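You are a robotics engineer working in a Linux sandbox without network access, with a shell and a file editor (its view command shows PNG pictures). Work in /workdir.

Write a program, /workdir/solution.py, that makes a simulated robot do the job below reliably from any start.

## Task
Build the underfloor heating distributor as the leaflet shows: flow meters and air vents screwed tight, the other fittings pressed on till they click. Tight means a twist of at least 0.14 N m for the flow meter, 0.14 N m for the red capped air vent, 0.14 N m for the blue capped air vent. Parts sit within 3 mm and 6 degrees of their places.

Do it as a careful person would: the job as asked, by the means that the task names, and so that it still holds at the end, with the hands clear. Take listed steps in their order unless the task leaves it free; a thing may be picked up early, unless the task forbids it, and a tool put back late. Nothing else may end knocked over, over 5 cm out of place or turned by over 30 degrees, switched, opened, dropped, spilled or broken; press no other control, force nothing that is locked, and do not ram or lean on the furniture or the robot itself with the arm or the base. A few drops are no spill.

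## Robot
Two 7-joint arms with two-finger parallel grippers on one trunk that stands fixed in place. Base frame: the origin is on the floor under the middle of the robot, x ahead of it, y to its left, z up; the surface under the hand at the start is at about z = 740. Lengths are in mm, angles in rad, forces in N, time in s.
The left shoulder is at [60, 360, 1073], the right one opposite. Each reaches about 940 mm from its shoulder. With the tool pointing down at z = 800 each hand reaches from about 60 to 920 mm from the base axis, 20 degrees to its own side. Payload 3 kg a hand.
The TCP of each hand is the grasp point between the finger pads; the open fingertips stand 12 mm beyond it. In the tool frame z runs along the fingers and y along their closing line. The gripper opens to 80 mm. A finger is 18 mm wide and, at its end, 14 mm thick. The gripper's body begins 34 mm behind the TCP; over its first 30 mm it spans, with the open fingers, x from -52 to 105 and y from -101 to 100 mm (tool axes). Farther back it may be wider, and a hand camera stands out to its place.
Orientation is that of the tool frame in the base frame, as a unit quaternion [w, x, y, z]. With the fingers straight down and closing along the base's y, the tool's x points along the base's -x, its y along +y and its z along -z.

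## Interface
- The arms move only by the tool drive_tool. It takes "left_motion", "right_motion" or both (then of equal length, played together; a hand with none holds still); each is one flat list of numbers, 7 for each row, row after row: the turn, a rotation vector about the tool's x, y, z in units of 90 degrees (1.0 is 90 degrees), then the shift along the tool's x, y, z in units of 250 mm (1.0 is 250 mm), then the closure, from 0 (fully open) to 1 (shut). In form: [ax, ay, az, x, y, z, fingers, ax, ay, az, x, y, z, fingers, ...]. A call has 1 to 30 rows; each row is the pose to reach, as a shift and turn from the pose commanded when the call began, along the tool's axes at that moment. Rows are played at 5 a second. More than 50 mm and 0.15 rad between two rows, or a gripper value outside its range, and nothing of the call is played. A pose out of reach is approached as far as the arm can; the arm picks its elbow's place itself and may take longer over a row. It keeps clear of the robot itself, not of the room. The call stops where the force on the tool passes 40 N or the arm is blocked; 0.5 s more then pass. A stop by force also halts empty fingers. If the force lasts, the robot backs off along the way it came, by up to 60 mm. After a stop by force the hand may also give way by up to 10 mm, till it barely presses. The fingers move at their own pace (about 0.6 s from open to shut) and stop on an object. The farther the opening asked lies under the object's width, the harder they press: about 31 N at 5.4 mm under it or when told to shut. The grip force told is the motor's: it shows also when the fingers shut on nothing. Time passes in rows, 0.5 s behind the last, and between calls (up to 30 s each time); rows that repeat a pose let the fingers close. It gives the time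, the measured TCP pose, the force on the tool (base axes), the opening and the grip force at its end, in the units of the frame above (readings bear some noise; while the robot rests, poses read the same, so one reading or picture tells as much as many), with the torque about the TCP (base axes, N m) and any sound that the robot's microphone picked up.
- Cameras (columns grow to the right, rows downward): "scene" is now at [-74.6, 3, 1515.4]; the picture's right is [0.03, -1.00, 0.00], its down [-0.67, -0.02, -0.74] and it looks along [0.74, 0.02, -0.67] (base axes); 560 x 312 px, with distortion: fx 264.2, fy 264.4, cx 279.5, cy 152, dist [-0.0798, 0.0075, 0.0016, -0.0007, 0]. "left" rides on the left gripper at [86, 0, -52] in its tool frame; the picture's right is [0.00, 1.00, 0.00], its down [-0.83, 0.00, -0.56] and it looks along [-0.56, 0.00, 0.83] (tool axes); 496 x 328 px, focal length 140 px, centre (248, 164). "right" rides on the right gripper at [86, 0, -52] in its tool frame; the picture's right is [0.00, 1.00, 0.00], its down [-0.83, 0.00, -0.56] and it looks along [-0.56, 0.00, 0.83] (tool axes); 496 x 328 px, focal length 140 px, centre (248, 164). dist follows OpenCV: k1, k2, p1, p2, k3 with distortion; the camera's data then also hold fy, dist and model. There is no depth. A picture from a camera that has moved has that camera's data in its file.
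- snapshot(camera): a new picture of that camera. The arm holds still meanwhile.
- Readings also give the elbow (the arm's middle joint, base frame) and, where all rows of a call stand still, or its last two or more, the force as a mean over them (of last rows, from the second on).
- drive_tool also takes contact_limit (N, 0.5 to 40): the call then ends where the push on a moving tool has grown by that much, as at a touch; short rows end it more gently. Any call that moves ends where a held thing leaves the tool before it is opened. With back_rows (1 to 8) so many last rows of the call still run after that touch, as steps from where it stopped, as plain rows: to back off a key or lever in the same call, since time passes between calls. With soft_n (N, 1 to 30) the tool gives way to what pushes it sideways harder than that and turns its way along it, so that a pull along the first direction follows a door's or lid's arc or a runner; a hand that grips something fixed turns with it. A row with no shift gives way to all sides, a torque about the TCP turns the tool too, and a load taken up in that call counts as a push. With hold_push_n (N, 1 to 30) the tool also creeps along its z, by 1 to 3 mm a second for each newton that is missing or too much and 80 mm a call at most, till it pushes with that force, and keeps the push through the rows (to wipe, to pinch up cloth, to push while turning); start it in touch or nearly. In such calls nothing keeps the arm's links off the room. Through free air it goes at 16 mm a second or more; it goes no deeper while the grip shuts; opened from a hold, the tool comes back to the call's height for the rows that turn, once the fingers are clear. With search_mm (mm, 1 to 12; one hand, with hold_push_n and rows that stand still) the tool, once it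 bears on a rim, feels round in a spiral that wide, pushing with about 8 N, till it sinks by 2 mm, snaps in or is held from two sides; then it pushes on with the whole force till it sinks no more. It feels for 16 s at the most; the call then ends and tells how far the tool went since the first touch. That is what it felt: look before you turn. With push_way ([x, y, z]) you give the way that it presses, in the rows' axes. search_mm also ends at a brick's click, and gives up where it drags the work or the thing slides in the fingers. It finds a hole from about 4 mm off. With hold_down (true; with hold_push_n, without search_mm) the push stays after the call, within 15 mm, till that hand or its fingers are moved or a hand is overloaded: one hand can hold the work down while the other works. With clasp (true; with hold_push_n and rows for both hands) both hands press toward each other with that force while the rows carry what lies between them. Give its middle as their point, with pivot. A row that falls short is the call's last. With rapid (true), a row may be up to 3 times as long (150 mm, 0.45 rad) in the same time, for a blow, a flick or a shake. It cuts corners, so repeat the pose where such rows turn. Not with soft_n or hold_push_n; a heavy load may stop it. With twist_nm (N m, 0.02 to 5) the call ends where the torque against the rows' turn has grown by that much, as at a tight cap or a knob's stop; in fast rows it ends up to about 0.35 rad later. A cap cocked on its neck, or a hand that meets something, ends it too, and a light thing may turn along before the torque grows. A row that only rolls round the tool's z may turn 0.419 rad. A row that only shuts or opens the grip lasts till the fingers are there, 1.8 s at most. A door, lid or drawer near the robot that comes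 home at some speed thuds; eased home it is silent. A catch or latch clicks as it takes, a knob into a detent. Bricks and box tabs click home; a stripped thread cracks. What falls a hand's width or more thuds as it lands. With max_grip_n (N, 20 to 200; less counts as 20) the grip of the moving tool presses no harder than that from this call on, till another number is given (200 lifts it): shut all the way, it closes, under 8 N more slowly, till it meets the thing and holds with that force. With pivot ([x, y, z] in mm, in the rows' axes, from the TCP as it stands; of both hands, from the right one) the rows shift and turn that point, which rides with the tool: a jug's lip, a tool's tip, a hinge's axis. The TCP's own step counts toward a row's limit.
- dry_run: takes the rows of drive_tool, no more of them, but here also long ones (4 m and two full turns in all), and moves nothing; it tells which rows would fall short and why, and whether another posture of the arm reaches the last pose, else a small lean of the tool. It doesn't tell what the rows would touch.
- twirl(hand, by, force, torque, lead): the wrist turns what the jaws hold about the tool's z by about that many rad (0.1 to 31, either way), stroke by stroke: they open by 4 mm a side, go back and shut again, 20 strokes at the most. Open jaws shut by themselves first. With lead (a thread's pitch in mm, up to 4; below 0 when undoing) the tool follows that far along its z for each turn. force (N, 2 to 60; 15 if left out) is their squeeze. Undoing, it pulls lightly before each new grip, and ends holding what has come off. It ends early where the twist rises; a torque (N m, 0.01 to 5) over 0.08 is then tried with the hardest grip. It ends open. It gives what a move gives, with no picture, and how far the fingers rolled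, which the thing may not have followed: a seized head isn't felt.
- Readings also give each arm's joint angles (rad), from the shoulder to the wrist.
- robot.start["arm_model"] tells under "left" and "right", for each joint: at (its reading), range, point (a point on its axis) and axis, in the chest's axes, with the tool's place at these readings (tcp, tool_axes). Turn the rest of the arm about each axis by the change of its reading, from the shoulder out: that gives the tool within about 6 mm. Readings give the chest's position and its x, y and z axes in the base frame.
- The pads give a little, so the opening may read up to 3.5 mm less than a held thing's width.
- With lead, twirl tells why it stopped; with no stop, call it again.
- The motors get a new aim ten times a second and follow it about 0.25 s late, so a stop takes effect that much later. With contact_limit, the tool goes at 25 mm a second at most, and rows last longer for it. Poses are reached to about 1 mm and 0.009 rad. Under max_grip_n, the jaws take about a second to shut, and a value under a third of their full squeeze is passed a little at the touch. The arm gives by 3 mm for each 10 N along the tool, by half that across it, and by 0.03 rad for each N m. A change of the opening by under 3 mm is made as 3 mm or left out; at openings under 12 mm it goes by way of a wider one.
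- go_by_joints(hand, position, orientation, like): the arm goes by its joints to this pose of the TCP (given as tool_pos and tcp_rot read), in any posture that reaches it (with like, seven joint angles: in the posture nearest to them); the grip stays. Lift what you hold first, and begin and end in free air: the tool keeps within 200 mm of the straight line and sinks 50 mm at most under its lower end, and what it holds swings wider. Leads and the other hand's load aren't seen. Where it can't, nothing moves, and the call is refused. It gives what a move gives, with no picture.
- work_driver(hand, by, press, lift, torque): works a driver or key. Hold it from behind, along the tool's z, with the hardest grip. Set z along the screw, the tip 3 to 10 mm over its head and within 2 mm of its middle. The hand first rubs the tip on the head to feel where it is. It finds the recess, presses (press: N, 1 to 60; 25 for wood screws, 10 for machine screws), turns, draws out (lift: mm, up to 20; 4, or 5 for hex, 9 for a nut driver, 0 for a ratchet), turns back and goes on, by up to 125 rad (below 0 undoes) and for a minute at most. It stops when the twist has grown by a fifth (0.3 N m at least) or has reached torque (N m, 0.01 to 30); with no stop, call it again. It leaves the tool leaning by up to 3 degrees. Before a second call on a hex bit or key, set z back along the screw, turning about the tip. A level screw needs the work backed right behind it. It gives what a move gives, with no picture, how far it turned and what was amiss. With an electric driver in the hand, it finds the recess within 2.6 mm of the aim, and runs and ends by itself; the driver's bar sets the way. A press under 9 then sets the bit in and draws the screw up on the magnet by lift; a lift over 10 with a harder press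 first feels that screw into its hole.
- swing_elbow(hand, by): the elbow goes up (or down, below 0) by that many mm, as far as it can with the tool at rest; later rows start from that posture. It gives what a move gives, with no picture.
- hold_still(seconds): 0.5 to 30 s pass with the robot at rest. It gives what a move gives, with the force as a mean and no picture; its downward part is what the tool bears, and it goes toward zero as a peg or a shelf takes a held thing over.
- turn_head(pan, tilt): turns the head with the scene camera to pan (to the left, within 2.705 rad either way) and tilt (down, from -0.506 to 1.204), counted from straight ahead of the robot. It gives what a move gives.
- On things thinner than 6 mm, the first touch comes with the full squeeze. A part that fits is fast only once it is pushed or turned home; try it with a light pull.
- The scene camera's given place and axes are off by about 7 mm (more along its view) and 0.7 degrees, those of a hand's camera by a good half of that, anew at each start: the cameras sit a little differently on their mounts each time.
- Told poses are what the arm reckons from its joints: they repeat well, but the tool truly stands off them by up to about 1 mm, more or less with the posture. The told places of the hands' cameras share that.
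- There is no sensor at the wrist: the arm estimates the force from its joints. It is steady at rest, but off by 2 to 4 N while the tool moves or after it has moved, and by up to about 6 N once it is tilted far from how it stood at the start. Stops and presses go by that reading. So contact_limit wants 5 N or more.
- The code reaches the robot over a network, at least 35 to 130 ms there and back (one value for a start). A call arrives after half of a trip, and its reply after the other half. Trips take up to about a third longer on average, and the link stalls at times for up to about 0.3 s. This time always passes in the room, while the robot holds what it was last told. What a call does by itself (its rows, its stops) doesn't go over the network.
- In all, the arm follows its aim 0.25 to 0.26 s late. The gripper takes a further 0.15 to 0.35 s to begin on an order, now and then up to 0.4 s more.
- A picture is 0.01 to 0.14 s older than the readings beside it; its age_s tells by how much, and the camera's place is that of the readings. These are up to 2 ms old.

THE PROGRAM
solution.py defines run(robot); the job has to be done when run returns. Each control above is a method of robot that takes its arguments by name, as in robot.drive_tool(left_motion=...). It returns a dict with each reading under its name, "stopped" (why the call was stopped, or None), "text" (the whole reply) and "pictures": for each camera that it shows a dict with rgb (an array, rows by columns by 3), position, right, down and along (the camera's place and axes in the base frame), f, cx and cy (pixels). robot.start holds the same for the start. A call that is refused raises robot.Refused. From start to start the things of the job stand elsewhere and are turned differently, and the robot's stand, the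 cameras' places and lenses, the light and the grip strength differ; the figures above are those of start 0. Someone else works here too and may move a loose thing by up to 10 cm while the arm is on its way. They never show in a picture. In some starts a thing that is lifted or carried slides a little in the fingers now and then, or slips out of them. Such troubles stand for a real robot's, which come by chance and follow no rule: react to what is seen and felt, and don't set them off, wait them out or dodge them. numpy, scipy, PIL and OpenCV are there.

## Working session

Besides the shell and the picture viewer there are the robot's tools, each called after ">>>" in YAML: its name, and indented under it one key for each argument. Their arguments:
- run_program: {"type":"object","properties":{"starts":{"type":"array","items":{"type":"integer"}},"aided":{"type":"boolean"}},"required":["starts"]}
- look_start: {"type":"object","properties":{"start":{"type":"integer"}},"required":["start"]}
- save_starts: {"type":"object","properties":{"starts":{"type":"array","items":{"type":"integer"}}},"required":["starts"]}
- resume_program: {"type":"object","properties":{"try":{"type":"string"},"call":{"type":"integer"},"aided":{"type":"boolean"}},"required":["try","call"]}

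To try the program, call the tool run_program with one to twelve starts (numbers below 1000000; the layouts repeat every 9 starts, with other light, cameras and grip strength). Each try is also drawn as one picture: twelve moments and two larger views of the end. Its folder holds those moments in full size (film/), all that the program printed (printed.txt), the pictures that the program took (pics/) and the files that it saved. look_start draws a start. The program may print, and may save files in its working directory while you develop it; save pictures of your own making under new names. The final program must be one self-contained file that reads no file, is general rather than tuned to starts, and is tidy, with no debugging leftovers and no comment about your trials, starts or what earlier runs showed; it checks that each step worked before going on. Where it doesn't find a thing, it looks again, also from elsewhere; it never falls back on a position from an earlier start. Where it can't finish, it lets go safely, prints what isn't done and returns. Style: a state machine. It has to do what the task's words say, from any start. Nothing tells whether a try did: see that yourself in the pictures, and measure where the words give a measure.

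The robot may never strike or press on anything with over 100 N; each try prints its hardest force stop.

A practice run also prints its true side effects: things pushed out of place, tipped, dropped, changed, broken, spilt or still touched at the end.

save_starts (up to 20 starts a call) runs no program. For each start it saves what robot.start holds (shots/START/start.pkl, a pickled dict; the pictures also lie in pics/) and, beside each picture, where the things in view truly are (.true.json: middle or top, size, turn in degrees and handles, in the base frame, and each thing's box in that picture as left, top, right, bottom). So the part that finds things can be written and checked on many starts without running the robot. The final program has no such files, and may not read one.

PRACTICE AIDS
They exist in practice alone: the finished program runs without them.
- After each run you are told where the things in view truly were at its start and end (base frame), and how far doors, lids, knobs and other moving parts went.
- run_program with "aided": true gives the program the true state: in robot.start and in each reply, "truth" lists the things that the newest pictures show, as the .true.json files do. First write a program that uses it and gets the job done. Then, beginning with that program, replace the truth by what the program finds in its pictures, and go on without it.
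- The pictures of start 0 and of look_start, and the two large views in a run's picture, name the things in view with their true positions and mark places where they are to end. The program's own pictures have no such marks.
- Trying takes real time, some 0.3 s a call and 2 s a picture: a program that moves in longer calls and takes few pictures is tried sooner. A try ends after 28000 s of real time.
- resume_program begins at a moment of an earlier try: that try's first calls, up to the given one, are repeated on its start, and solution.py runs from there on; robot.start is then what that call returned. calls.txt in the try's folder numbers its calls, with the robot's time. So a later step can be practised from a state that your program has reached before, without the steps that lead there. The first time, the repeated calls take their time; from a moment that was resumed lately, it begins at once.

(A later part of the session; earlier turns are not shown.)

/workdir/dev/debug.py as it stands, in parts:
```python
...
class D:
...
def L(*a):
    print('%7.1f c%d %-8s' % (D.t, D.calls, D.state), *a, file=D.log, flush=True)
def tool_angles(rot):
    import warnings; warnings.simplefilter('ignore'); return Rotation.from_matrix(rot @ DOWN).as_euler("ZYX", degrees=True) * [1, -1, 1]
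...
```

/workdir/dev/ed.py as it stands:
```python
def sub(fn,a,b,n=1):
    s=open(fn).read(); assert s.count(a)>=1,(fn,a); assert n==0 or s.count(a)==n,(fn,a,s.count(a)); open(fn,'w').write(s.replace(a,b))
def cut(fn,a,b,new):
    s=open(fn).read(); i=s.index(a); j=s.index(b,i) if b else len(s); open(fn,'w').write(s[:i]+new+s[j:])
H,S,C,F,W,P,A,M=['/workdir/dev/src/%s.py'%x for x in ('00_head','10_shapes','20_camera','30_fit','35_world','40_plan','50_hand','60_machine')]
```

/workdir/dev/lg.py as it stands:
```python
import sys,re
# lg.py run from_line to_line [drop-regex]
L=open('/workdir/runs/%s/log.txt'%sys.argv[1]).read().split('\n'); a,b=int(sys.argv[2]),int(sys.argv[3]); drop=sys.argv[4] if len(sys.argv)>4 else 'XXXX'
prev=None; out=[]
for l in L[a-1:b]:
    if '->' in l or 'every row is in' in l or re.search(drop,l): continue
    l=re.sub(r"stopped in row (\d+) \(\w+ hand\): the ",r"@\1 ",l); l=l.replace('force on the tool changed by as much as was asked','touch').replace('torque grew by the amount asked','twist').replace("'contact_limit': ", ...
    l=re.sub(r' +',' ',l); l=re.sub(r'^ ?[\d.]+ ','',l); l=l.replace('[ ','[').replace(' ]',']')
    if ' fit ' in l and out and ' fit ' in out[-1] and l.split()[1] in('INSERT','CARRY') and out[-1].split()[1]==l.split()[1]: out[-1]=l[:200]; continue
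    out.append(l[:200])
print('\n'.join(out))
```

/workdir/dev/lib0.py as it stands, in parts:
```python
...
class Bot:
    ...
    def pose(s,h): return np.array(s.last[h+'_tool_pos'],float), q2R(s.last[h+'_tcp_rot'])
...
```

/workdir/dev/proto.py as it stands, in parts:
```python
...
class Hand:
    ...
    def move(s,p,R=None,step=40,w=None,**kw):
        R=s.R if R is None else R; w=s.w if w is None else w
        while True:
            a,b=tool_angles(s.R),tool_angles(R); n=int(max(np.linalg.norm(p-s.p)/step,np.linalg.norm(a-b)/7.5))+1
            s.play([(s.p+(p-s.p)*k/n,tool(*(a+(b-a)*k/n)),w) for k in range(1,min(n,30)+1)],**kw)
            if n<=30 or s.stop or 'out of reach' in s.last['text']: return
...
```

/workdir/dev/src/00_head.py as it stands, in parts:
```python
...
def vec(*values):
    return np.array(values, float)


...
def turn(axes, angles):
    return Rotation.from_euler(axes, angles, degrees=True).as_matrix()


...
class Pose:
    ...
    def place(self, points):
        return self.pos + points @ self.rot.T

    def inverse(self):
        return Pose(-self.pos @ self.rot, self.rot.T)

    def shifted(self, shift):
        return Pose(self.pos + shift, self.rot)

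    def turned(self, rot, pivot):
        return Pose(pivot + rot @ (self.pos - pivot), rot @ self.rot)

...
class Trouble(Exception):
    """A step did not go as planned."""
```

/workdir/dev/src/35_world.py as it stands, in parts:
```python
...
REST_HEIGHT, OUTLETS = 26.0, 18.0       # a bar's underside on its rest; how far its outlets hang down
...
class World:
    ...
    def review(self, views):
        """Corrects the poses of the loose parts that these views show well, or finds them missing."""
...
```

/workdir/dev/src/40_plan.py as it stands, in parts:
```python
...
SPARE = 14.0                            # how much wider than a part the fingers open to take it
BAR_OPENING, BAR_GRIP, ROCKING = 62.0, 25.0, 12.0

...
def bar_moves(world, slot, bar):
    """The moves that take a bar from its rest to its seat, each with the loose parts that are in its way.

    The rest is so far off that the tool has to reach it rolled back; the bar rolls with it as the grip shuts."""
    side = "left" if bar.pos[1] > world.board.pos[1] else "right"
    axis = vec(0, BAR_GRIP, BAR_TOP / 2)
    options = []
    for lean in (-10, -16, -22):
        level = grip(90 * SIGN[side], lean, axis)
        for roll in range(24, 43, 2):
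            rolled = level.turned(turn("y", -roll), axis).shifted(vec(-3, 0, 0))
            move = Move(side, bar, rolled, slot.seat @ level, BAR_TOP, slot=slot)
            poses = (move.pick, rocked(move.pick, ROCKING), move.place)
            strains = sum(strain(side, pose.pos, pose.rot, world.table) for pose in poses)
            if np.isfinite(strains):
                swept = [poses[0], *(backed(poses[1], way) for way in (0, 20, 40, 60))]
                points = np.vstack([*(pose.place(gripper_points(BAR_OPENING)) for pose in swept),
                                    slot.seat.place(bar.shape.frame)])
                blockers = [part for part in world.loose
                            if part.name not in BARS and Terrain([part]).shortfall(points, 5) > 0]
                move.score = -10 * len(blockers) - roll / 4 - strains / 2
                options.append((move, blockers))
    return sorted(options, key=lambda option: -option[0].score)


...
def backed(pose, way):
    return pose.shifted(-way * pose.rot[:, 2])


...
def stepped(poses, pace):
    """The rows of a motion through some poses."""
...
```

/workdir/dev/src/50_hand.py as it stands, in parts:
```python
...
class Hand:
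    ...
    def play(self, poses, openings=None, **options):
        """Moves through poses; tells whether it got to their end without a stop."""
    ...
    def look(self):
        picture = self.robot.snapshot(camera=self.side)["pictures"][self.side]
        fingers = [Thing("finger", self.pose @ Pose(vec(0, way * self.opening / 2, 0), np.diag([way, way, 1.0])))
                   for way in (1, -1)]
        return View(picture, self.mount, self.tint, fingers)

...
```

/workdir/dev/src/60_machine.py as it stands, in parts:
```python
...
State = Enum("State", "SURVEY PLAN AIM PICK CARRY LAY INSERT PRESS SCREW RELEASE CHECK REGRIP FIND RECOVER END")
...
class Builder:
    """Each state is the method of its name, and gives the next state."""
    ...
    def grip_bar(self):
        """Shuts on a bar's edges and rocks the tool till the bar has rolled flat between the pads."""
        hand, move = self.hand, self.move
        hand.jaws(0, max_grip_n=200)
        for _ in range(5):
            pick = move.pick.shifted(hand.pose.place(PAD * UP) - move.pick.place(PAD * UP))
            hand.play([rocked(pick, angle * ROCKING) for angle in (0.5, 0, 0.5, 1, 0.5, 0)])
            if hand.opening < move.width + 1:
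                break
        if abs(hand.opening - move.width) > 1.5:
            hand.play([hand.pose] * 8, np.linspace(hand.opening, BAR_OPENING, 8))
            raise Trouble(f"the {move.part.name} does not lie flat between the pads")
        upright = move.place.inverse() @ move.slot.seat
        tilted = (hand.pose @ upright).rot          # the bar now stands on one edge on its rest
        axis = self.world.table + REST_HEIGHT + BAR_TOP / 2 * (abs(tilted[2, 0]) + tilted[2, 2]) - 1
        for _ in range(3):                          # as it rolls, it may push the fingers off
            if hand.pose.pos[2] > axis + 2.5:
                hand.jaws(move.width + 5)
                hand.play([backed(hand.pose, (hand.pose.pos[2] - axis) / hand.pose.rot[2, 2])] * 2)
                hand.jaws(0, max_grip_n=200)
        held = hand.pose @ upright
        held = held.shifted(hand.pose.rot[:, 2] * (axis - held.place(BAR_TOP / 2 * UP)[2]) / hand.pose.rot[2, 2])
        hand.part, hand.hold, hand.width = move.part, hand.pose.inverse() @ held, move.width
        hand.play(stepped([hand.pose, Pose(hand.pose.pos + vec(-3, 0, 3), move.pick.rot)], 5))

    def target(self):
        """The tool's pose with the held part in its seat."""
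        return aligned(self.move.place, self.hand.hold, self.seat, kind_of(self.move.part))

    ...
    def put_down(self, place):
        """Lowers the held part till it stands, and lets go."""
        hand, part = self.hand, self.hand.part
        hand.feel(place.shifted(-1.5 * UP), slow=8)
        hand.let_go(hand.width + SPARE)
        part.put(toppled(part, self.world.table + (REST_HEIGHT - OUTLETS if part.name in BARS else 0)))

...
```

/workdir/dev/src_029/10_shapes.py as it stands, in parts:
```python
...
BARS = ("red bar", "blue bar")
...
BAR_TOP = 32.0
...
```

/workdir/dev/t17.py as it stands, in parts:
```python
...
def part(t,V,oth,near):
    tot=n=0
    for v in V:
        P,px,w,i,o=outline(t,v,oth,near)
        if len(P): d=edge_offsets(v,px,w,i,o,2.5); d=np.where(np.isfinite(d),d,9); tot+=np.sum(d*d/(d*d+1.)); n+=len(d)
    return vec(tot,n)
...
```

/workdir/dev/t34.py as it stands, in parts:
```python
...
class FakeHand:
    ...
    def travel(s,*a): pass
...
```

>>> run_program:
  starts: [29,30,31,32,33,34,35,36,37]
  aided: true

```text
start 29: the program ran to its end; ended at 304 s after 121 calls; force stops 1, the hardest at 40 N; side effects: none; picture: runs/030_start29/film.png
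truly, at the start (base frame, mm): red banded manifold bar middle [930.0, 258.0, 778.0], turned -90.0 degrees; blue banded manifold bar middle [930.0, -267.0, 778.0], turned -90.0 degrees; bar clamp middle [560.0, 254.0, 747.0], turned -105.0 degrees; bar clamp middle [564.0, 328.0, 747.0], turned -60.0 degrees; bar clamp middle [689.0, -292.0, 747.0], turned -74.0 degrees; bar clamp middle [631.0, -473.0, 747.0], turned -113.0 degrees; flow meter middle [835.0, 139.0, 769.0], turned -78.0 degrees; flow meter middle [849.0, 243.0, 769.0], turned -121.0 degrees; flow meter middle [848.0, 378.0, 769.0], turned -58.0 degrees; valve actuator middle [828.0, -186.0, 765.0], turned -123.0 degrees; valve actuator middle [738.0, -198.0, 765.0], turned -87.0 degrees; valve actuator middle [858.0, -429.0, 765.0], turned -69.0 degrees; red capped air vent middle [755.0, 197.0, 764.0], turned -126.0 degrees; blue capped air vent middle [650.0, -234.0, 764.0], turned -88.0 degrees; red dial thermometer middle [801.0, 320.0, 751.0], turned -81.0 degrees; blue dial thermometer middle [795.0, -263.0, 751.0], turned -126.0 degrees
truly, at the end (base frame, mm): red banded manifold bar middle [877.0, 108.0, 762.0], turned -72.0 degrees; blue banded manifold bar middle [710.0, -2.0, 792.0], turned -90.0 degrees; bar clamp middle [560.0, 254.0, 747.0], turned -105.0 degrees; bar clamp middle [564.0, 328.0, 747.0], turned -60.0 degrees; bar clamp middle [689.0, -292.0, 747.0], turned -74.0 degrees; bar clamp middle [631.0, -473.0, 747.0], turned -113.0 degrees; flow meter middle [586.0, 125.0, 769.0], turned -68.0 degrees; flow meter middle [584.0, 37.0, 769.0], turned -118.0 degrees; flow meter middle [848.0, 378.0, 769.0], turned -58.0 degrees; valve actuator middle [583.0, -146.0,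 765.0], turned -128.0 degrees; valve actuator middle [738.0, -198.0, 765.0], turned -87.0 degrees; valve actuator middle [858.0, -429.0, 765.0], turned -69.0 degrees; red capped air vent middle [755.0, 197.0, 764.0], turned -126.0 degrees; blue capped air vent middle [650.0, -234.0, 764.0], turned -88.0 degrees; red dial thermometer middle [801.0, 320.0, 751.0], turned -81.0 degrees; blue dial thermometer middle [795.0, -263.0, 751.0], turned -126.0 degrees
CARRY: the red bar slipped out of the fingers
Giving up: no way to take the red bar to its place.
Not fitted: red bar, clamp, clamp, clamp, clamp, flow meter, flow meter, flow meter, actuator, actuator, actuator, blue vent, red vent, red thermometer, blue thermometer, red wheel, blue wheel.
robot 304 s, real 439 s, 121 calls, 42 pictures

start 30: the program ran to its end; ended at 1418 s after 640 calls; force stops 0; side effects: none; picture: runs/030_start30/film.png
truly, at the start (base frame, mm): red banded manifold bar middle [930.0, 358.0, 778.0], turned -90.0 degrees; blue banded manifold bar middle [930.0, -167.0, 778.0], turned -90.0 degrees; bar clamp middle [603.0, 346.0, 747.0], turned -96.0 degrees; bar clamp middle [620.0, 509.0, 747.0], turned -128.0 degrees; bar clamp middle [670.0, -271.0, 747.0], turned -117.0 degrees; bar clamp middle [586.0, -233.0, 747.0], turned -111.0 degrees; flow meter middle [779.0, 283.0, 769.0], turned -128.0 degrees; flow meter middle [859.0, 424.0, 769.0], turned -93.0 degrees; flow meter middle [857.0, 493.0, 769.0], turned -92.0 degrees; valve actuator middle [824.0, -140.0, 765.0], turned -105.0 degrees; valve actuator middle [764.0, -112.0, 765.0], turned -85.0 degrees; valve actuator middle [833.0, -207.0, 765.0], turned -116.0 degrees; red capped air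 vent middle [822.0, 215.0, 764.0], turned -112.0 degrees; blue capped air vent middle [692.0, -182.0, 764.0], turned -65.0 degrees; red dial thermometer middle [700.0, 392.0, 751.0], turned -84.0 degrees; blue dial thermometer middle [758.0, -223.0, 751.0], turned -123.0 degrees
truly, at the end (base frame, mm): red banded manifold bar middle [806.0, 97.0, 820.0], turned -90.0 degrees; blue banded manifold bar middle [710.0, 98.0, 792.0], turned -90.0 degrees; bar clamp middle [710.0, 163.0, 820.0], turned -91.0 degrees; bar clamp middle [806.0, 163.0, 848.0], turned -90.0 degrees; bar clamp middle [806.0, -13.0, 848.0], turned 90.0 degrees; bar clamp middle [710.0, -13.0, 820.0], turned -90.0 degrees; flow meter middle [806.0, 26.0, 870.0], turned -127.0 degrees; flow meter middle [806.0, 74.0, 870.0], turned -86.0 degrees; flow meter middle [806.0, 122.0, 870.0], turned -91.0 degrees; valve actuator middle [710.0, 75.0, 838.0], turned -100.0 degrees; valve actuator middle [710.0, 123.0, 838.0], turned -118.0 degrees; valve actuator middle [710.0, 27.0, 838.0], turned -119.0 degrees; red capped air vent middle [805.0, -56.0, 865.0], turned -48.0 degrees; blue capped air vent middle [709.0, -55.0, 837.0], turned -58.0 degrees; red dial thermometer middle [807.0, 200.0, 851.0], turned -120.0 degrees; blue dial thermometer middle [711.0, 201.0, 823.0], turned -107.0 degrees
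AIM: row 1 steps farther than a row can; nothing moved
The distributor is built.
robot 1418 s, real 1733 s, 640 calls, 137 pictures

start 31: the program ran to its end; ended at 1424 s after 621 calls; force stops 0; side effects: none; picture: runs/030_start31/film.png
truly, at the start (base frame, mm): red banded manifold bar middle [930.0, 258.0, 778.0], turned -90.0 degrees; blue banded manifold bar middle [930.0, -267.0, 778.0], turned -90.0 degrees; bar clamp middle [693.0, 241.0, 747.0], turned -122.0 degrees; bar clamp middle [655.0, 434.0, 747.0], turned -52.0 degrees; bar clamp middle [579.0, -348.0, 747.0], turned -97.0 degrees; bar clamp middle [748.0, -493.0, 747.0], turned -92.0 degrees; flow meter middle [774.0, 130.0, 769.0], turned -94.0 degrees; flow meter middle [799.0, 226.0, 769.0], turned -103.0 degrees; flow meter middle [836.0, 350.0, 769.0], turned -71.0 degrees; valve actuator middle [775.0, -258.0, 765.0], turned -103.0 degrees; valve actuator middle [839.0, -257.0, 765.0], turned -92.0 degrees; valve actuator middle [860.0, -363.0, 765.0], turned -75.0 degrees; red capped air vent middle [718.0, 168.0, 764.0], turned -60.0 degrees; blue capped air vent middle [753.0, -177.0, 764.0], turned -114.0 degrees; red dial thermometer middle [705.0, 305.0, 751.0], turned -86.0 degrees; blue dial thermometer middle [698.0, -322.0, 751.0], turned -120.0 degrees
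truly, at the end (base frame, mm): red banded manifold bar middle [806.0, -3.0, 820.0], turned -90.0 degrees; blue banded manifold bar middle [710.0, -1.0, 792.0], turned -90.0 degrees; bar clamp middle [806.0, 63.0, 848.0], turned -90.0 degrees; bar clamp middle [710.0, 63.0, 820.0], turned -91.0 degrees; bar clamp middle [806.0, -113.0, 848.0], turned -90.0 degrees; bar clamp middle [710.0, -113.0, 820.0], turned -90.0 degrees; flow meter middle [806.0, -74.0, 870.0], turned -84.0 degrees; flow meter middle [806.0, -26.0, 870.0], turned -86.0 degrees; flow meter middle [806.0, 22.0, 870.0], turned -64.0 degrees; valve actuator middle [710.0, -72.0, 838.0], turned -109.0 degrees; valve actuator middle [710.0, -24.0, 838.0], turned -86.0 degrees; valve actuator middle [710.0, 24.0, 838.0], turned -120.0 degrees; red capped air vent middle [805.0, -156.0, 865.0], turned -62.0 degrees; blue capped air vent middle [709.0, -154.0, 837.0], turned -118.0 degrees; red dial thermometer middle [807.0, 100.0, 851.0], turned -121.0 degrees; blue dial thermometer middle [710.0, 102.0, 823.0], turned -89.0 degrees
The distributor is built.
robot 1424 s, real 1723 s, 621 calls, 127 pictures

start 32: the program ran to its end; ended at 398 s after 189 calls; force stops 0; side effects: none; picture: runs/030_start32/film.png
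truly, at the start (base frame, mm): red banded manifold bar middle [930.0, 258.0, 778.0], turned -90.0 degrees; blue banded manifold bar middle [930.0, -267.0, 778.0], turned -90.0 degrees; bar clamp middle [742.0, 324.0, 747.0], turned -109.0 degrees; bar clamp middle [566.0, 419.0, 747.0], turned -61.0 degrees; bar clamp middle [783.0, -399.0, 747.0], turned -89.0 degrees; bar clamp middle [701.0, -395.0, 747.0], turned -80.0 degrees; flow meter middle [790.0, 252.0, 769.0], turned -107.0 degrees; flow meter middle [730.0, 264.0, 769.0], turned -115.0 degrees; flow meter middle [844.0, 387.0, 769.0], turned -98.0 degrees; valve actuator middle [825.0, -209.0, 765.0], turned -83.0 degrees; valve actuator middle [855.0, -295.0, 765.0], turned -77.0 degrees; valve actuator middle [848.0, -357.0, 765.0], turned -98.0 degrees; red capped air vent middle [770.0, 170.0, 764.0], turned -123.0 degrees; blue capped air vent middle [702.0, -276.0, 764.0], turned -104.0 degrees; red dial thermometer middle [824.0, 323.0, 751.0], turned -114.0 degrees; blue dial thermometer middle [639.0, -331.0, 751.0], turned -110.0 degrees
truly, at the end (base frame, mm): red banded manifold bar middle [806.0, -2.0, 820.0], turned -90.0 degrees; blue banded manifold bar middle [710.0, -1.0, 792.0], turned -90.0 degrees; bar clamp middle [742.0, 324.0, 747.0], turned -109.0 degrees; bar clamp middle [806.0, 63.0, 848.0], turned -90.0 degrees; bar clamp middle [806.0, -113.0, 848.0], turned -90.0 degrees; bar clamp middle [710.0, -113.0, 820.0], turned -90.0 degrees; flow meter middle [584.0, 215.0, 769.0], turned -109.0 degrees; flow meter middle [730.0, 264.0, 769.0], turned -115.0 degrees; flow meter middle [844.0, 387.0, 769.0], turned -98.0 degrees; valve actuator middle [825.0, -209.0,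 765.0], turned -83.0 degrees; valve actuator middle [584.0, -236.0, 765.0], turned -78.0 degrees; valve actuator middle [848.0, -357.0, 765.0], turned -98.0 degrees; red capped air vent middle [583.0, 124.0, 764.0], turned -130.0 degrees; blue capped air vent middle [702.0, -276.0, 764.0], turned -104.0 degrees; red dial thermometer middle [585.0, 305.0, 751.0], turned -91.0 degrees; blue dial thermometer middle [639.0, -331.0, 751.0], turned -110.0 degrees
CARRY: the blue bar slipped out of the fingers
The blue bar is not home yet.
Giving up: no way to take the clamp to its place.
Not fitted: clamp, flow meter, flow meter, flow meter, actuator, actuator, actuator, blue vent, red vent, red thermometer, blue thermometer, red wheel, blue wheel.
robot 398 s, real 555 s, 189 calls, 59 pictures

start 33: the program ran to its end; ended at 1374 s after 582 calls; force stops 0; side effects: none; picture: runs/030_start33/film.png
truly, at the start (base frame, mm): red banded manifold bar middle [930.0, 258.0, 778.0], turned -90.0 degrees; blue banded manifold bar middle [930.0, -267.0, 778.0], turned -90.0 degrees; bar clamp middle [764.0, 291.0, 747.0], turned -62.0 degrees; bar clamp middle [582.0, 432.0, 747.0], turned -127.0 degrees; bar clamp middle [580.0, -295.0, 747.0], turned -69.0 degrees; bar clamp middle [578.0, -406.0, 747.0], turned -124.0 degrees; flow meter middle [767.0, 219.0, 769.0], turned -110.0 degrees; flow meter middle [858.0, 240.0, 769.0], turned -117.0 degrees; flow meter middle [834.0, 345.0, 769.0], turned -95.0 degrees; valve actuator middle [845.0, -200.0, 765.0], turned -102.0 degrees; valve actuator middle [851.0, -265.0, 765.0], turned -65.0 degrees; valve actuator middle [845.0, -428.0, 765.0], turned -97.0 degrees; red capped air vent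 middle [638.0, 108.0, 764.0], turned -112.0 degrees; blue capped air vent middle [686.0, -231.0, 764.0], turned -82.0 degrees; red dial thermometer middle [683.0, 310.0, 751.0], turned -118.0 degrees; blue dial thermometer middle [801.0, -346.0, 751.0], turned -85.0 degrees
truly, at the end (base frame, mm): red banded manifold bar middle [806.0, -1.0, 820.0], turned -90.0 degrees; blue banded manifold bar middle [710.0, -1.0, 792.0], turned -90.0 degrees; bar clamp middle [806.0, 63.0, 848.0], turned -90.0 degrees; bar clamp middle [710.0, 63.0, 820.0], turned -90.0 degrees; bar clamp middle [806.0, -113.0, 848.0], turned -90.0 degrees; bar clamp middle [710.0, -113.0, 820.0], turned -90.0 degrees; flow meter middle [806.0, -24.0, 870.0], turned -95.0 degrees; flow meter middle [806.0, -72.0, 870.0], turned -115.0 degrees; flow meter middle [806.0, 24.0, 870.0], turned -89.0 degrees; valve actuator middle [710.0, -72.0, 838.0], turned -113.0 degrees; valve actuator middle [710.0, -24.0, 838.0], turned -70.0 degrees; valve actuator middle [710.0, 24.0, 838.0], turned -129.0 degrees; red capped air vent middle [805.0, -154.0, 865.0], turned -108.0 degrees; blue capped air vent middle [709.0, -154.0, 837.0], turned -71.0 degrees; red dial thermometer middle [806.0, 102.0, 851.0], turned -151.0 degrees; blue dial thermometer middle [711.0, 102.0, 824.0], turned -57.0 degrees
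The distributor is built.
robot 1374 s, real 1601 s, 582 calls, 124 pictures

start 34: the program ran to its end; ended at 1032 s after 464 calls; force stops 0; side effects: none; picture: runs/030_start34/film.png
truly, at the start (base frame, mm): red banded manifold bar middle [930.0, 259.0, 778.0], turned -90.0 degrees; blue banded manifold bar middle [930.0, -266.0, 778.0], turned -90.0 degrees; bar clamp middle [678.0, 255.0, 747.0], turned -105.0 degrees; bar clamp middle [560.0, 316.0, 747.0], turned -100.0 degrees; bar clamp middle [664.0, -356.0, 747.0], turned -87.0 degrees; bar clamp middle [692.0, -463.0, 747.0], turned -107.0 degrees; flow meter middle [785.0, 198.0, 769.0], turned -87.0 degrees; flow meter middle [839.0, 266.0, 769.0], turned -88.0 degrees; flow meter middle [837.0, 430.0, 769.0], turned -113.0 degrees; valve actuator middle [832.0, -166.0, 765.0], turned -94.0 degrees; valve actuator middle [732.0, -239.0, 765.0], turned -126.0 degrees; valve actuator middle [844.0, -259.0, 765.0], turned -117.0 degrees; red capped air vent middle [726.0, 188.0, 764.0], turned -121.0 degrees; blue capped air vent middle [662.0, -228.0, 764.0], turned -115.0 degrees; red dial thermometer middle [781.0, 317.0, 751.0], turned -105.0 degrees; blue dial thermometer middle [777.0, -330.0, 751.0], turned -106.0 degrees
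truly, at the end (base frame, mm): red banded manifold bar middle [806.0, -2.0, 820.0], turned -90.0 degrees; blue banded manifold bar middle [710.0, -1.0, 792.0], turned -90.0 degrees; bar clamp middle [806.0, 63.0, 848.0], turned -90.0 degrees; bar clamp middle [710.0, 63.0, 820.0], turned -90.0 degrees; bar clamp middle [806.0, -113.0, 848.0], turned -90.0 degrees; bar clamp middle [710.0, -113.0, 820.0], turned -90.0 degrees; flow meter middle [806.0, -25.0, 870.0], turned -60.0 degrees; flow meter middle [806.0, -73.0, 870.0], turned -85.0 degrees; flow meter middle [806.0, 23.0, 870.0], turned -117.0 degrees; valve actuator middle [710.0, -24.0, 838.0], turned -102.0 degrees; valve actuator middle [692.0, -189.0, 759.0], turned 43.0 degrees; valve actuator middle [710.0, -72.0, 838.0], turned -94.0 degrees; red capped air vent middle [741.0, 243.0, 764.0], turned -121.0 degrees; blue capped air vent middle [662.0, -228.0, 764.0], turned -114.0 degrees; red dial thermometer middle [781.0, 317.0, 751.0], turned -105.0 degrees; blue dial thermometer middle [777.0, -330.0, 751.0], turned -106.0 degrees
CARRY: the flow meter slipped out of the fingers
CARRY: the actuator slipped out of the fingers
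INSERT: the actuator does not sit in the fingers as it was taken
Giving up: no way to take the actuator to its place.
Not fitted: actuator, blue vent, red vent, red thermometer, blue thermometer, red wheel, blue wheel.
robot 1032 s, real 1263 s, 464 calls, 109 pictures

start 35: the program ran to its end; ended at 220 s after 116 calls; force stops 0; side effects: none; picture: runs/030_start35/film.png
truly, at the start (base frame, mm): red banded manifold bar middle [930.0, 258.0, 778.0], turned -90.0 degrees; blue banded manifold bar middle [930.0, -267.0, 778.0], turned -90.0 degrees; bar clamp middle [569.0, 224.0, 747.0], turned -102.0 degrees; bar clamp middle [818.0, 460.0, 747.0], turned -93.0 degrees; bar clamp middle [568.0, -323.0, 747.0], turned -70.0 degrees; bar clamp middle [653.0, -423.0, 747.0], turned -96.0 degrees; flow meter middle [818.0, 161.0, 769.0], turned -94.0 degrees; flow meter middle [835.0, 232.0, 769.0], turned -86.0 degrees; flow meter middle [847.0, 401.0, 769.0], turned -98.0 degrees; valve actuator middle [787.0, -183.0, 765.0], turned -91.0 degrees; valve actuator middle [815.0, -255.0, 765.0], turned -72.0 degrees; valve actuator middle [837.0, -432.0, 765.0], turned -69.0 degrees; red capped air vent middle [734.0, 199.0, 764.0], turned -97.0 degrees; blue capped air vent middle [693.0, -244.0, 764.0], turned -90.0 degrees; red dial thermometer middle [854.0, 288.0, 751.0], turned -61.0 degrees; blue dial thermometer middle [772.0, -330.0, 751.0], turned -102.0 degrees
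truly, at the end (base frame, mm): red banded manifold bar middle [930.0, 258.0, 778.0], turned -90.0 degrees; blue banded manifold bar middle [1000.0, -267.0, 760.0], turned -72.0 degrees; bar clamp middle [569.0, 224.0, 747.0], turned -102.0 degrees; bar clamp middle [818.0, 460.0, 747.0], turned -93.0 degrees; bar clamp middle [568.0, -323.0, 747.0], turned -70.0 degrees; bar clamp middle [653.0, -423.0, 747.0], turned -96.0 degrees; flow meter middle [583.0, 125.0, 769.0], turned -90.0 degrees; flow meter middle [835.0, 232.0, 769.0], turned -86.0 degrees; flow meter middle [847.0, 401.0, 769.0], turned -98.0 degrees; valve actuator middle [584.0, -146.0, 765.0], turned -97.0 degrees; valve actuator middle [584.0, -55.0, 765.0], turned -55.0 degrees; valve actuator middle [837.0, -432.0, 765.0], turned -69.0 degrees; red capped air vent middle [734.0, 199.0, 764.0], turned -97.0 degrees; blue capped air vent middle [693.0, -244.0, 764.0], turned -90.0 degrees; red dial thermometer middle [854.0, 288.0, 751.0], turned -61.0 degrees; blue dial thermometer middle [772.0, -330.0, 751.0], turned -102.0 degrees
PICK: the blue bar slipped out of the fingers
Giving up: no way to take the blue bar to its place.
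Not fitted: blue bar, red bar, clamp, clamp, clamp, clamp, flow meter, flow meter, flow meter, actuator, actuator, actuator, blue vent, red vent, red thermometer, blue thermometer, red wheel, blue wheel.
robot 220 s, real 271 s, 116 calls, 40 pictures

start 36: the program ran to its end; ended at 1416 s after 593 calls; force stops 0; side effects: none; picture: runs/030_start36/film.png
truly, at the start (base frame, mm): red banded manifold bar middle [930.0, 259.0, 778.0], turned -90.0 degrees; blue banded manifold bar middle [930.0, -266.0, 778.0], turned -90.0 degrees; bar clamp middle [566.0, 288.0, 747.0], turned -123.0 degrees; bar clamp middle [606.0, 342.0, 747.0], turned -94.0 degrees; bar clamp middle [598.0, -376.0, 747.0], turned -52.0 degrees; bar clamp middle [744.0, -387.0, 747.0], turned -95.0 degrees; flow meter middle [729.0, 215.0, 769.0], turned -76.0 degrees; flow meter middle [835.0, 234.0, 769.0], turned -120.0 degrees; flow meter middle [856.0, 338.0, 769.0], turned -126.0 degrees; valve actuator middle [847.0, -238.0, 765.0], turned -81.0 degrees; valve actuator middle [747.0, -205.0, 765.0], turned -112.0 degrees; valve actuator middle [857.0, -347.0, 765.0], turned -60.0 degrees; red capped air vent middle [764.0, 161.0, 764.0], turned -65.0 degrees; blue capped air vent middle [833.0, -166.0, 764.0], turned -117.0 degrees; red dial thermometer middle [729.0, 292.0, 751.0], turned -97.0 degrees; blue dial thermometer middle [735.0, -289.0, 751.0], turned -63.0 degrees
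truly, at the end (base frame, mm): red banded manifold bar middle [806.0, -1.0, 820.0], turned -90.0 degrees; blue banded manifold bar middle [710.0, -1.0, 792.0], turned -90.0 degrees; bar clamp middle [710.0, 63.0, 820.0], turned -90.0 degrees; bar clamp middle [806.0, 63.0, 848.0], turned -90.0 degrees; bar clamp middle [710.0, -113.0, 820.0], turned -90.0 degrees; bar clamp middle [806.0, -113.0, 848.0], turned -90.0 degrees; flow meter middle [806.0, -25.0, 870.0], turned -74.0 degrees; flow meter middle [806.0, -73.0, 870.0], turned -121.0 degrees; flow meter middle [806.0, 23.0, 870.0], turned -118.0 degrees; valve actuator middle [710.0, -25.0, 838.0], turned -81.0 degrees; valve actuator middle [710.0, -73.0, 838.0], turned -134.0 degrees; valve actuator middle [710.0, 23.0, 838.0], turned -46.0 degrees; red capped air vent middle [805.0, -155.0, 865.0], turned -69.0 degrees; blue capped air vent middle [710.0, -155.0, 837.0], turned -132.0 degrees; red dial thermometer middle [807.0, 101.0, 851.0], turned -123.0 degrees; blue dial thermometer middle [710.0, 102.0, 823.0], turned -43.0 degrees
The distributor is built.
robot 1416 s, real 1652 s, 593 calls, 127 pictures

start 37: the program ran to its end; ended at 1392 s after 607 calls; force stops 0; side effects: none; picture: runs/030_start37/film.png
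truly, at the start (base frame, mm): red banded manifold bar middle [930.0, 259.0, 778.0], turned -90.0 degrees; blue banded manifold bar middle [930.0, -266.0, 778.0], turned -90.0 degrees; bar clamp middle [681.0, 322.0, 747.0], turned -118.0 degrees; bar clamp middle [687.0, 383.0, 747.0], turned -119.0 degrees; bar clamp middle [598.0, -256.0, 747.0], turned -86.0 degrees; bar clamp middle [596.0, -377.0, 747.0], turned -115.0 degrees; flow meter middle [724.0, 259.0, 769.0], turned -112.0 degrees; flow meter middle [860.0, 299.0, 769.0], turned -88.0 degrees; flow meter middle [841.0, 363.0, 769.0], turned -109.0 degrees; valve actuator middle [754.0, -201.0, 765.0], turned -108.0 degrees; valve actuator middle [839.0, -314.0, 765.0], turned -112.0 degrees; valve actuator middle [844.0, -381.0, 765.0], turned -66.0 degrees; red capped air vent middle [841.0, 179.0, 764.0], turned -54.0 degrees; blue capped air vent middle [676.0, -242.0, 764.0], turned -112.0 degrees; red dial thermometer middle [759.0, 330.0, 751.0], turned -90.0 degrees; blue dial thermometer middle [664.0, -300.0, 751.0], turned -83.0 degrees
truly, at the end (base frame, mm): red banded manifold bar middle [806.0, -1.0, 820.0], turned -90.0 degrees; blue banded manifold bar middle [710.0, -1.0, 792.0], turned -90.0 degrees; bar clamp middle [806.0, 63.0, 848.0], turned -90.0 degrees; bar clamp middle [710.0, 63.0, 820.0], turned -90.0 degrees; bar clamp middle [710.0, -113.0, 820.0], turned -90.0 degrees; bar clamp middle [806.0, -113.0, 848.0], turned -90.0 degrees; flow meter middle [806.0, -25.0, 870.0], turned -118.0 degrees; flow meter middle [806.0, -73.0, 870.0], turned -90.0 degrees; flow meter middle [806.0, 23.0, 870.0], turned -109.0 degrees; valve actuator middle [710.0, -72.0, 838.0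], turned -140.0 degrees; valve actuator middle [710.0, -24.0, 838.0], turned -110.0 degrees; valve actuator middle [710.0, 24.0, 838.0], turned -103.0 degrees; red capped air vent middle [805.0, -155.0, 865.0], turned -50.0 degrees; blue capped air vent middle [709.0, -154.0, 837.0], turned -106.0 degrees; red dial thermometer middle [807.0, 101.0, 851.0], turned -128.0 degrees; blue dial thermometer middle [711.0, 102.0, 823.0], turned -66.0 degrees
The distributor is built.
robot 1392 s, real 1653 s, 607 calls, 130 pictures
```

```bash
cd /workdir/dev; for s in 29 32 35; do echo == $s; n=$(grep -n "TROUBLE" ../runs/030_start$s/log.txt | head -1 | cut -d: -f1); python3 lg.py 030_start$s $((n-14)) $((n+1)) 'fit' | cut -c1-200; done
```

```text
== 29
c105 PICK drive l 12 [890.1 272.1 847.] [85. -8.6 -30.3] o 62.9 F [0.2, 0.8, -0.4] Tz 0.01 
c106 PICK look 38 red banded man [930.0, 258.0] z748.0 tilt 0 yaw -90.0
c107 PICK drive l 8 {cl8.0} [925.8 259.7 784.6] [84.6 -8.5 -30.7] o 62.9 F [-0.1, 0.5, -0.7] Tz 0.07 
c108 PICK look 39 red banded man [930.0, 258.0] z748.0 tilt 0 yaw -90.0
c109 PICK drive l 2 {g200} [925.7 259.5 785.5] [84.6 -8.5 -30.6] o 43.2 F [0.8, 0.4, 1.2] Tz 0.06 
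c110 PICK drive l 6 [925.9 260. 785.6] [78.3 -18.4 -31.7] o 32.0 F [1.1, -0.6, 1.4] Tz -0.05 
c111 PICK drive l 1 [922.1 260.2 785.7] [78.6 -18.8 -31.7] o 32.0 F [0.3, 0.9, -5.1] Tz 0.03 
c111 PICK hold [17.2 0. 22.7] planned [17.4 5.4 27.1]
c112 CARRY drive l 16 [843.8 85.8 919.9] [86. -22.7 -10.8] o 0.0 F [1.0, 0.8, -0.9] Tz 0.09 ['heard: thud', '@12 held thing left the tool']
c112 CARRY TROUBLE
== 32
c72 PICK drive r 13 [891.6 -270.4 846.9] [-88.4 -3.5 28.1] o 62.8 F [1.7, 0.9, -0.8] Tz 0.23 
c73 PICK look 29 blue banded ma [930.0, -267.0] z748.0 tilt 0 yaw -90.0
c74 PICK drive r 8 {cl8.0} [925.3 -265.4 784.6] [-87.9 -3.5 28.2] o 62.8 F [1.9, -0.2, 0.7] Tz 0.44 
c75 PICK look 30 blue banded ma [930.0, -267.0] z748.0 tilt 0 yaw -90.0
c76 PICK drive r 2 {g200} [925.4 -265.4 785.8] [-87.9 -3.5 28.1] o 42.8 F [3.9, 1.2, 3.0] Tz 0.32 
c77 PICK drive r 6 [926. -265.6 788.5] [-82.4 -13.7 29.2] o 32.0 F [0.0, 2.2, 6.9] Tz 0.35 
c78 PICK drive r 1 [922.3 -266.3 788.6] [-82.7 -13.9 28.8] o 32.0 F [4.3, 0.5, 2.8] Tz 0.35 
c78 PICK hold [-28.4 -0. 10.9] planned [-28.3 -4.9 11.5]
c79 CARRY drive r 19 [711.1 -1.2 884.8] [-89.9 -17. 0.3] o 22.0 F [2.0, 0.6, 0.4] Tz 0.18 ['@19 held thing left the tool']
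c79 CARRY TROUBLE
== 35
c96 PICK drive r 2 {g200} [926. -265.8 795.8] [-85. -8.9 30.5] o 35.6 F [-4.0, 0.1, 14.1] Tz 0.1 
c97 PICK drive r 6 [927.2 -267.3 796.1] [-78.8 -18.2 31.8] o 32.0 F [1.3, 0.7, 13.8] Tz 0.45 
c98 PICK drive r 2 [928. -267.2 797.] [-78.9 -18.4 31.6] o 37.6 F [3.1, -0.2, 1.2] Tz 0.44 
c99 PICK drive r 2 [935. -265.6 796.7] [-79.3 -18.6 31.7] o 37.3 F [-10.4, -3.8, 31.0] Tz 0.42 
c100 PICK drive r 2 {g200} [935. -265.6 796.7] [-79.3 -18.6 31.7] o 37.3 F [-10.1, -3.9, 31.0] Tz 0.4 
c101 PICK drive r 2 [936.8 -266.2 801.9] [-79.3 -18.5 31.7] o 37.3 F [1.2, -1.7, 1.3] Tz 0.34 
c102 PICK drive r 2 [938.5 -265.9 801.2] [-79. -18.4 32.] o 37.6 F [1.6, -3.1, 6.0] Tz 0.26 ['right hand out of reach, approached as far as the arm can: row 1 (row 1: the arm is stretched; short by 38
c103 PICK drive r 2 {g200} [936.8 -265. 795.6] [-79.3 -19. 31.6] o 0.0 F [1.6, -1.2, 0.1] Tz 0.34 
c104 PICK drive r 2 [936.8 -265. 795.6] [-79.2 -19. 31.6] o 37.1 F [1.4, -1.4, -0.3] Tz 0.35 
c105 PICK drive r 2 [936.7 -265.1 794.7] [-79.3 -19. 31.8] o 37.1 F [1.2, -1.0, 0.3] Tz 0.39 ['right hand out of reach, approached as far as the arm can: row 1 (row 1: the arm is stretched; short by 1
c106 PICK drive r 2 {g200} [936.7 -265. 794.7] [-79.3 -19. 31.8] o 0.0 F [1.3, -1.1, 0.2] Tz 0.39 
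c107 PICK drive r 1 [933.5 -264.2 798.] [-79.3 -19. 31.8] o 0.0 F [1.6, -0.4, 0.6] Tz 0.34 
c107 PICK hold [-29.2 -0. 15.4] planned [-28.9 -5.4 8.4]
c107 PICK TROUBLE
```

```bash
cd /workdir/dev; python3 - <<'E'
from ed import *
cut(M,'        if abs(hand.opening - move.width) > 1.5:\n            hand.play([hand.pose] * 8','        held = hand.pose @ upright','''        upright = move.place.inverse() @ move.slot.seat
        tilted = (hand.pose @ upright).rot          # the bar now stands on one edge on its rest
        axis = self.world.table + REST_HEIGHT + BAR_TOP / 2 * (abs(tilted[2, 0]) + tilted[2, 2]) - 1
        if abs(hand.opening - move.width) > 1.5 or hand.pose.pos[2] > axis + 4:
            hand.play([hand.pose] * 8, np.linspace(hand.opening, BAR_OPENING, 8))
            raise Trouble(f"the {move.part.name} does not lie flat and deep between the pads")
''')
sub(P,'''            rolled = level.turned(turn("y", -roll), axis).shifted(vec(-3, 0, 0))''','''            rolled = backed(level.turned(turn("y", -roll), axis).shifted(vec(-3, 0, 0)), -BAR_DEPTH)''')
sub(P,'BAR_OPENING, BAR_GRIP, ROCKING = 62.0, 25.0, 12.0','BAR_OPENING, BAR_GRIP, BAR_DEPTH, ROCKING = 62.0, 25.0, 4.0, 12.0')
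E
cat > h2.py <<'E'

# ======== bar harness (development only)
class Hb: reps = {}; REPS = 7
def bar_truth(tag, self):
    h = self.hand; h.look(); t = [t for t in D.truth if self.move.part.name.split()[0] + ' banded' in t['name']]
    if t:
        t = t[0]; c = h.pose.inverse().place(vec(*t['centre']))
        L('BAR', tag, 'centre in tool', c, 'tilt', t['tilt'], 'yaw', t['yaw'], 'tool', tool_angles(h.pose.rot).round(), 'o', h.opening, 'grip', D.last[h.side + '_finger_force'], 'F', D.last[h.side + '_wrist_force'], 'T', D.last[h.side + '_ft_torque'])
_carry, _aim, _plan = Builder.carry, Builder.aim, Builder.plan
def aim(self):
    if self.move.part.name in BARS and Hb.reps.get(self.move.part.name, 0) < Hb.REPS: self.seat = self.move.slot.seat; return State.PICK
    return _aim(self)
def carry(self):
    n = self.move.part.name
    if n not in BARS or Hb.reps.get(n, 0) >= Hb.REPS: return _carry(self)
    Hb.reps[n] = Hb.reps.get(n, 0) + 1
    bar_truth('grip', self); self.hand.travel(self.world, self.target()); bar_truth('end', self)
    self.hand.travel(self.world, self.taken); self.put_down(self.taken); self.hand.play(stepped([self.hand.pose, backed(self.hand.pose, 60)], 20)); self.world.review([self.hand.look()])
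    return State.PLAN
def plan(self):
    self.slot_tries = self.all_tries = 0
    if self.world.slots[1].filled or D.calls > 520: return State.END
    return _plan(self)
Builder.carry, Builder.aim, Builder.plan = carry, aim, plan
E
./build.sh h2.py; sed -n '/def grip_bar/,/def target/p' src/60_machine.py
```

```text
1931 ../solution.py
    def grip_bar(self):
        """Shuts on a bar's edges and rocks the tool till the bar has rolled flat between the pads."""
        hand, move = self.hand, self.move
        hand.jaws(0, max_grip_n=200)
        for _ in range(5):
            pick = move.pick.shifted(hand.pose.place(PAD * UP) - move.pick.place(PAD * UP))
            hand.play([rocked(pick, angle * ROCKING) for angle in (0.5, 0, 0.5, 1, 0.5, 0)])
            if hand.opening < move.width + 1:
                break
        upright = move.place.inverse() @ move.slot.seat
        tilted = (hand.pose @ upright).rot          # the bar now stands on one edge on its rest
        axis = self.world.table + REST_HEIGHT + BAR_TOP / 2 * (abs(tilted[2, 0]) + tilted[2, 2]) - 1
        if abs(hand.opening - move.width) > 1.5 or hand.pose.pos[2] > axis + 4:
            hand.play([hand.pose] * 8, np.linspace(hand.opening, BAR_OPENING, 8))
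            raise Trouble(f"the {move.part.name} does not lie flat and deep between the pads")
        held = hand.pose @ upright
        held = held.shifted(hand.pose.rot[:, 2] * (axis - held.place(BAR_TOP / 2 * UP)[2]) / hand.pose.rot[2, 2])
        hand.part, hand.hold, hand.width = move.part, hand.pose.inverse() @ held, move.width
        hand.play(stepped([hand.pose, Pose(hand.pose.pos + vec(-3, 0, 3), move.pick.rot)], 5))

    def target(self):
```

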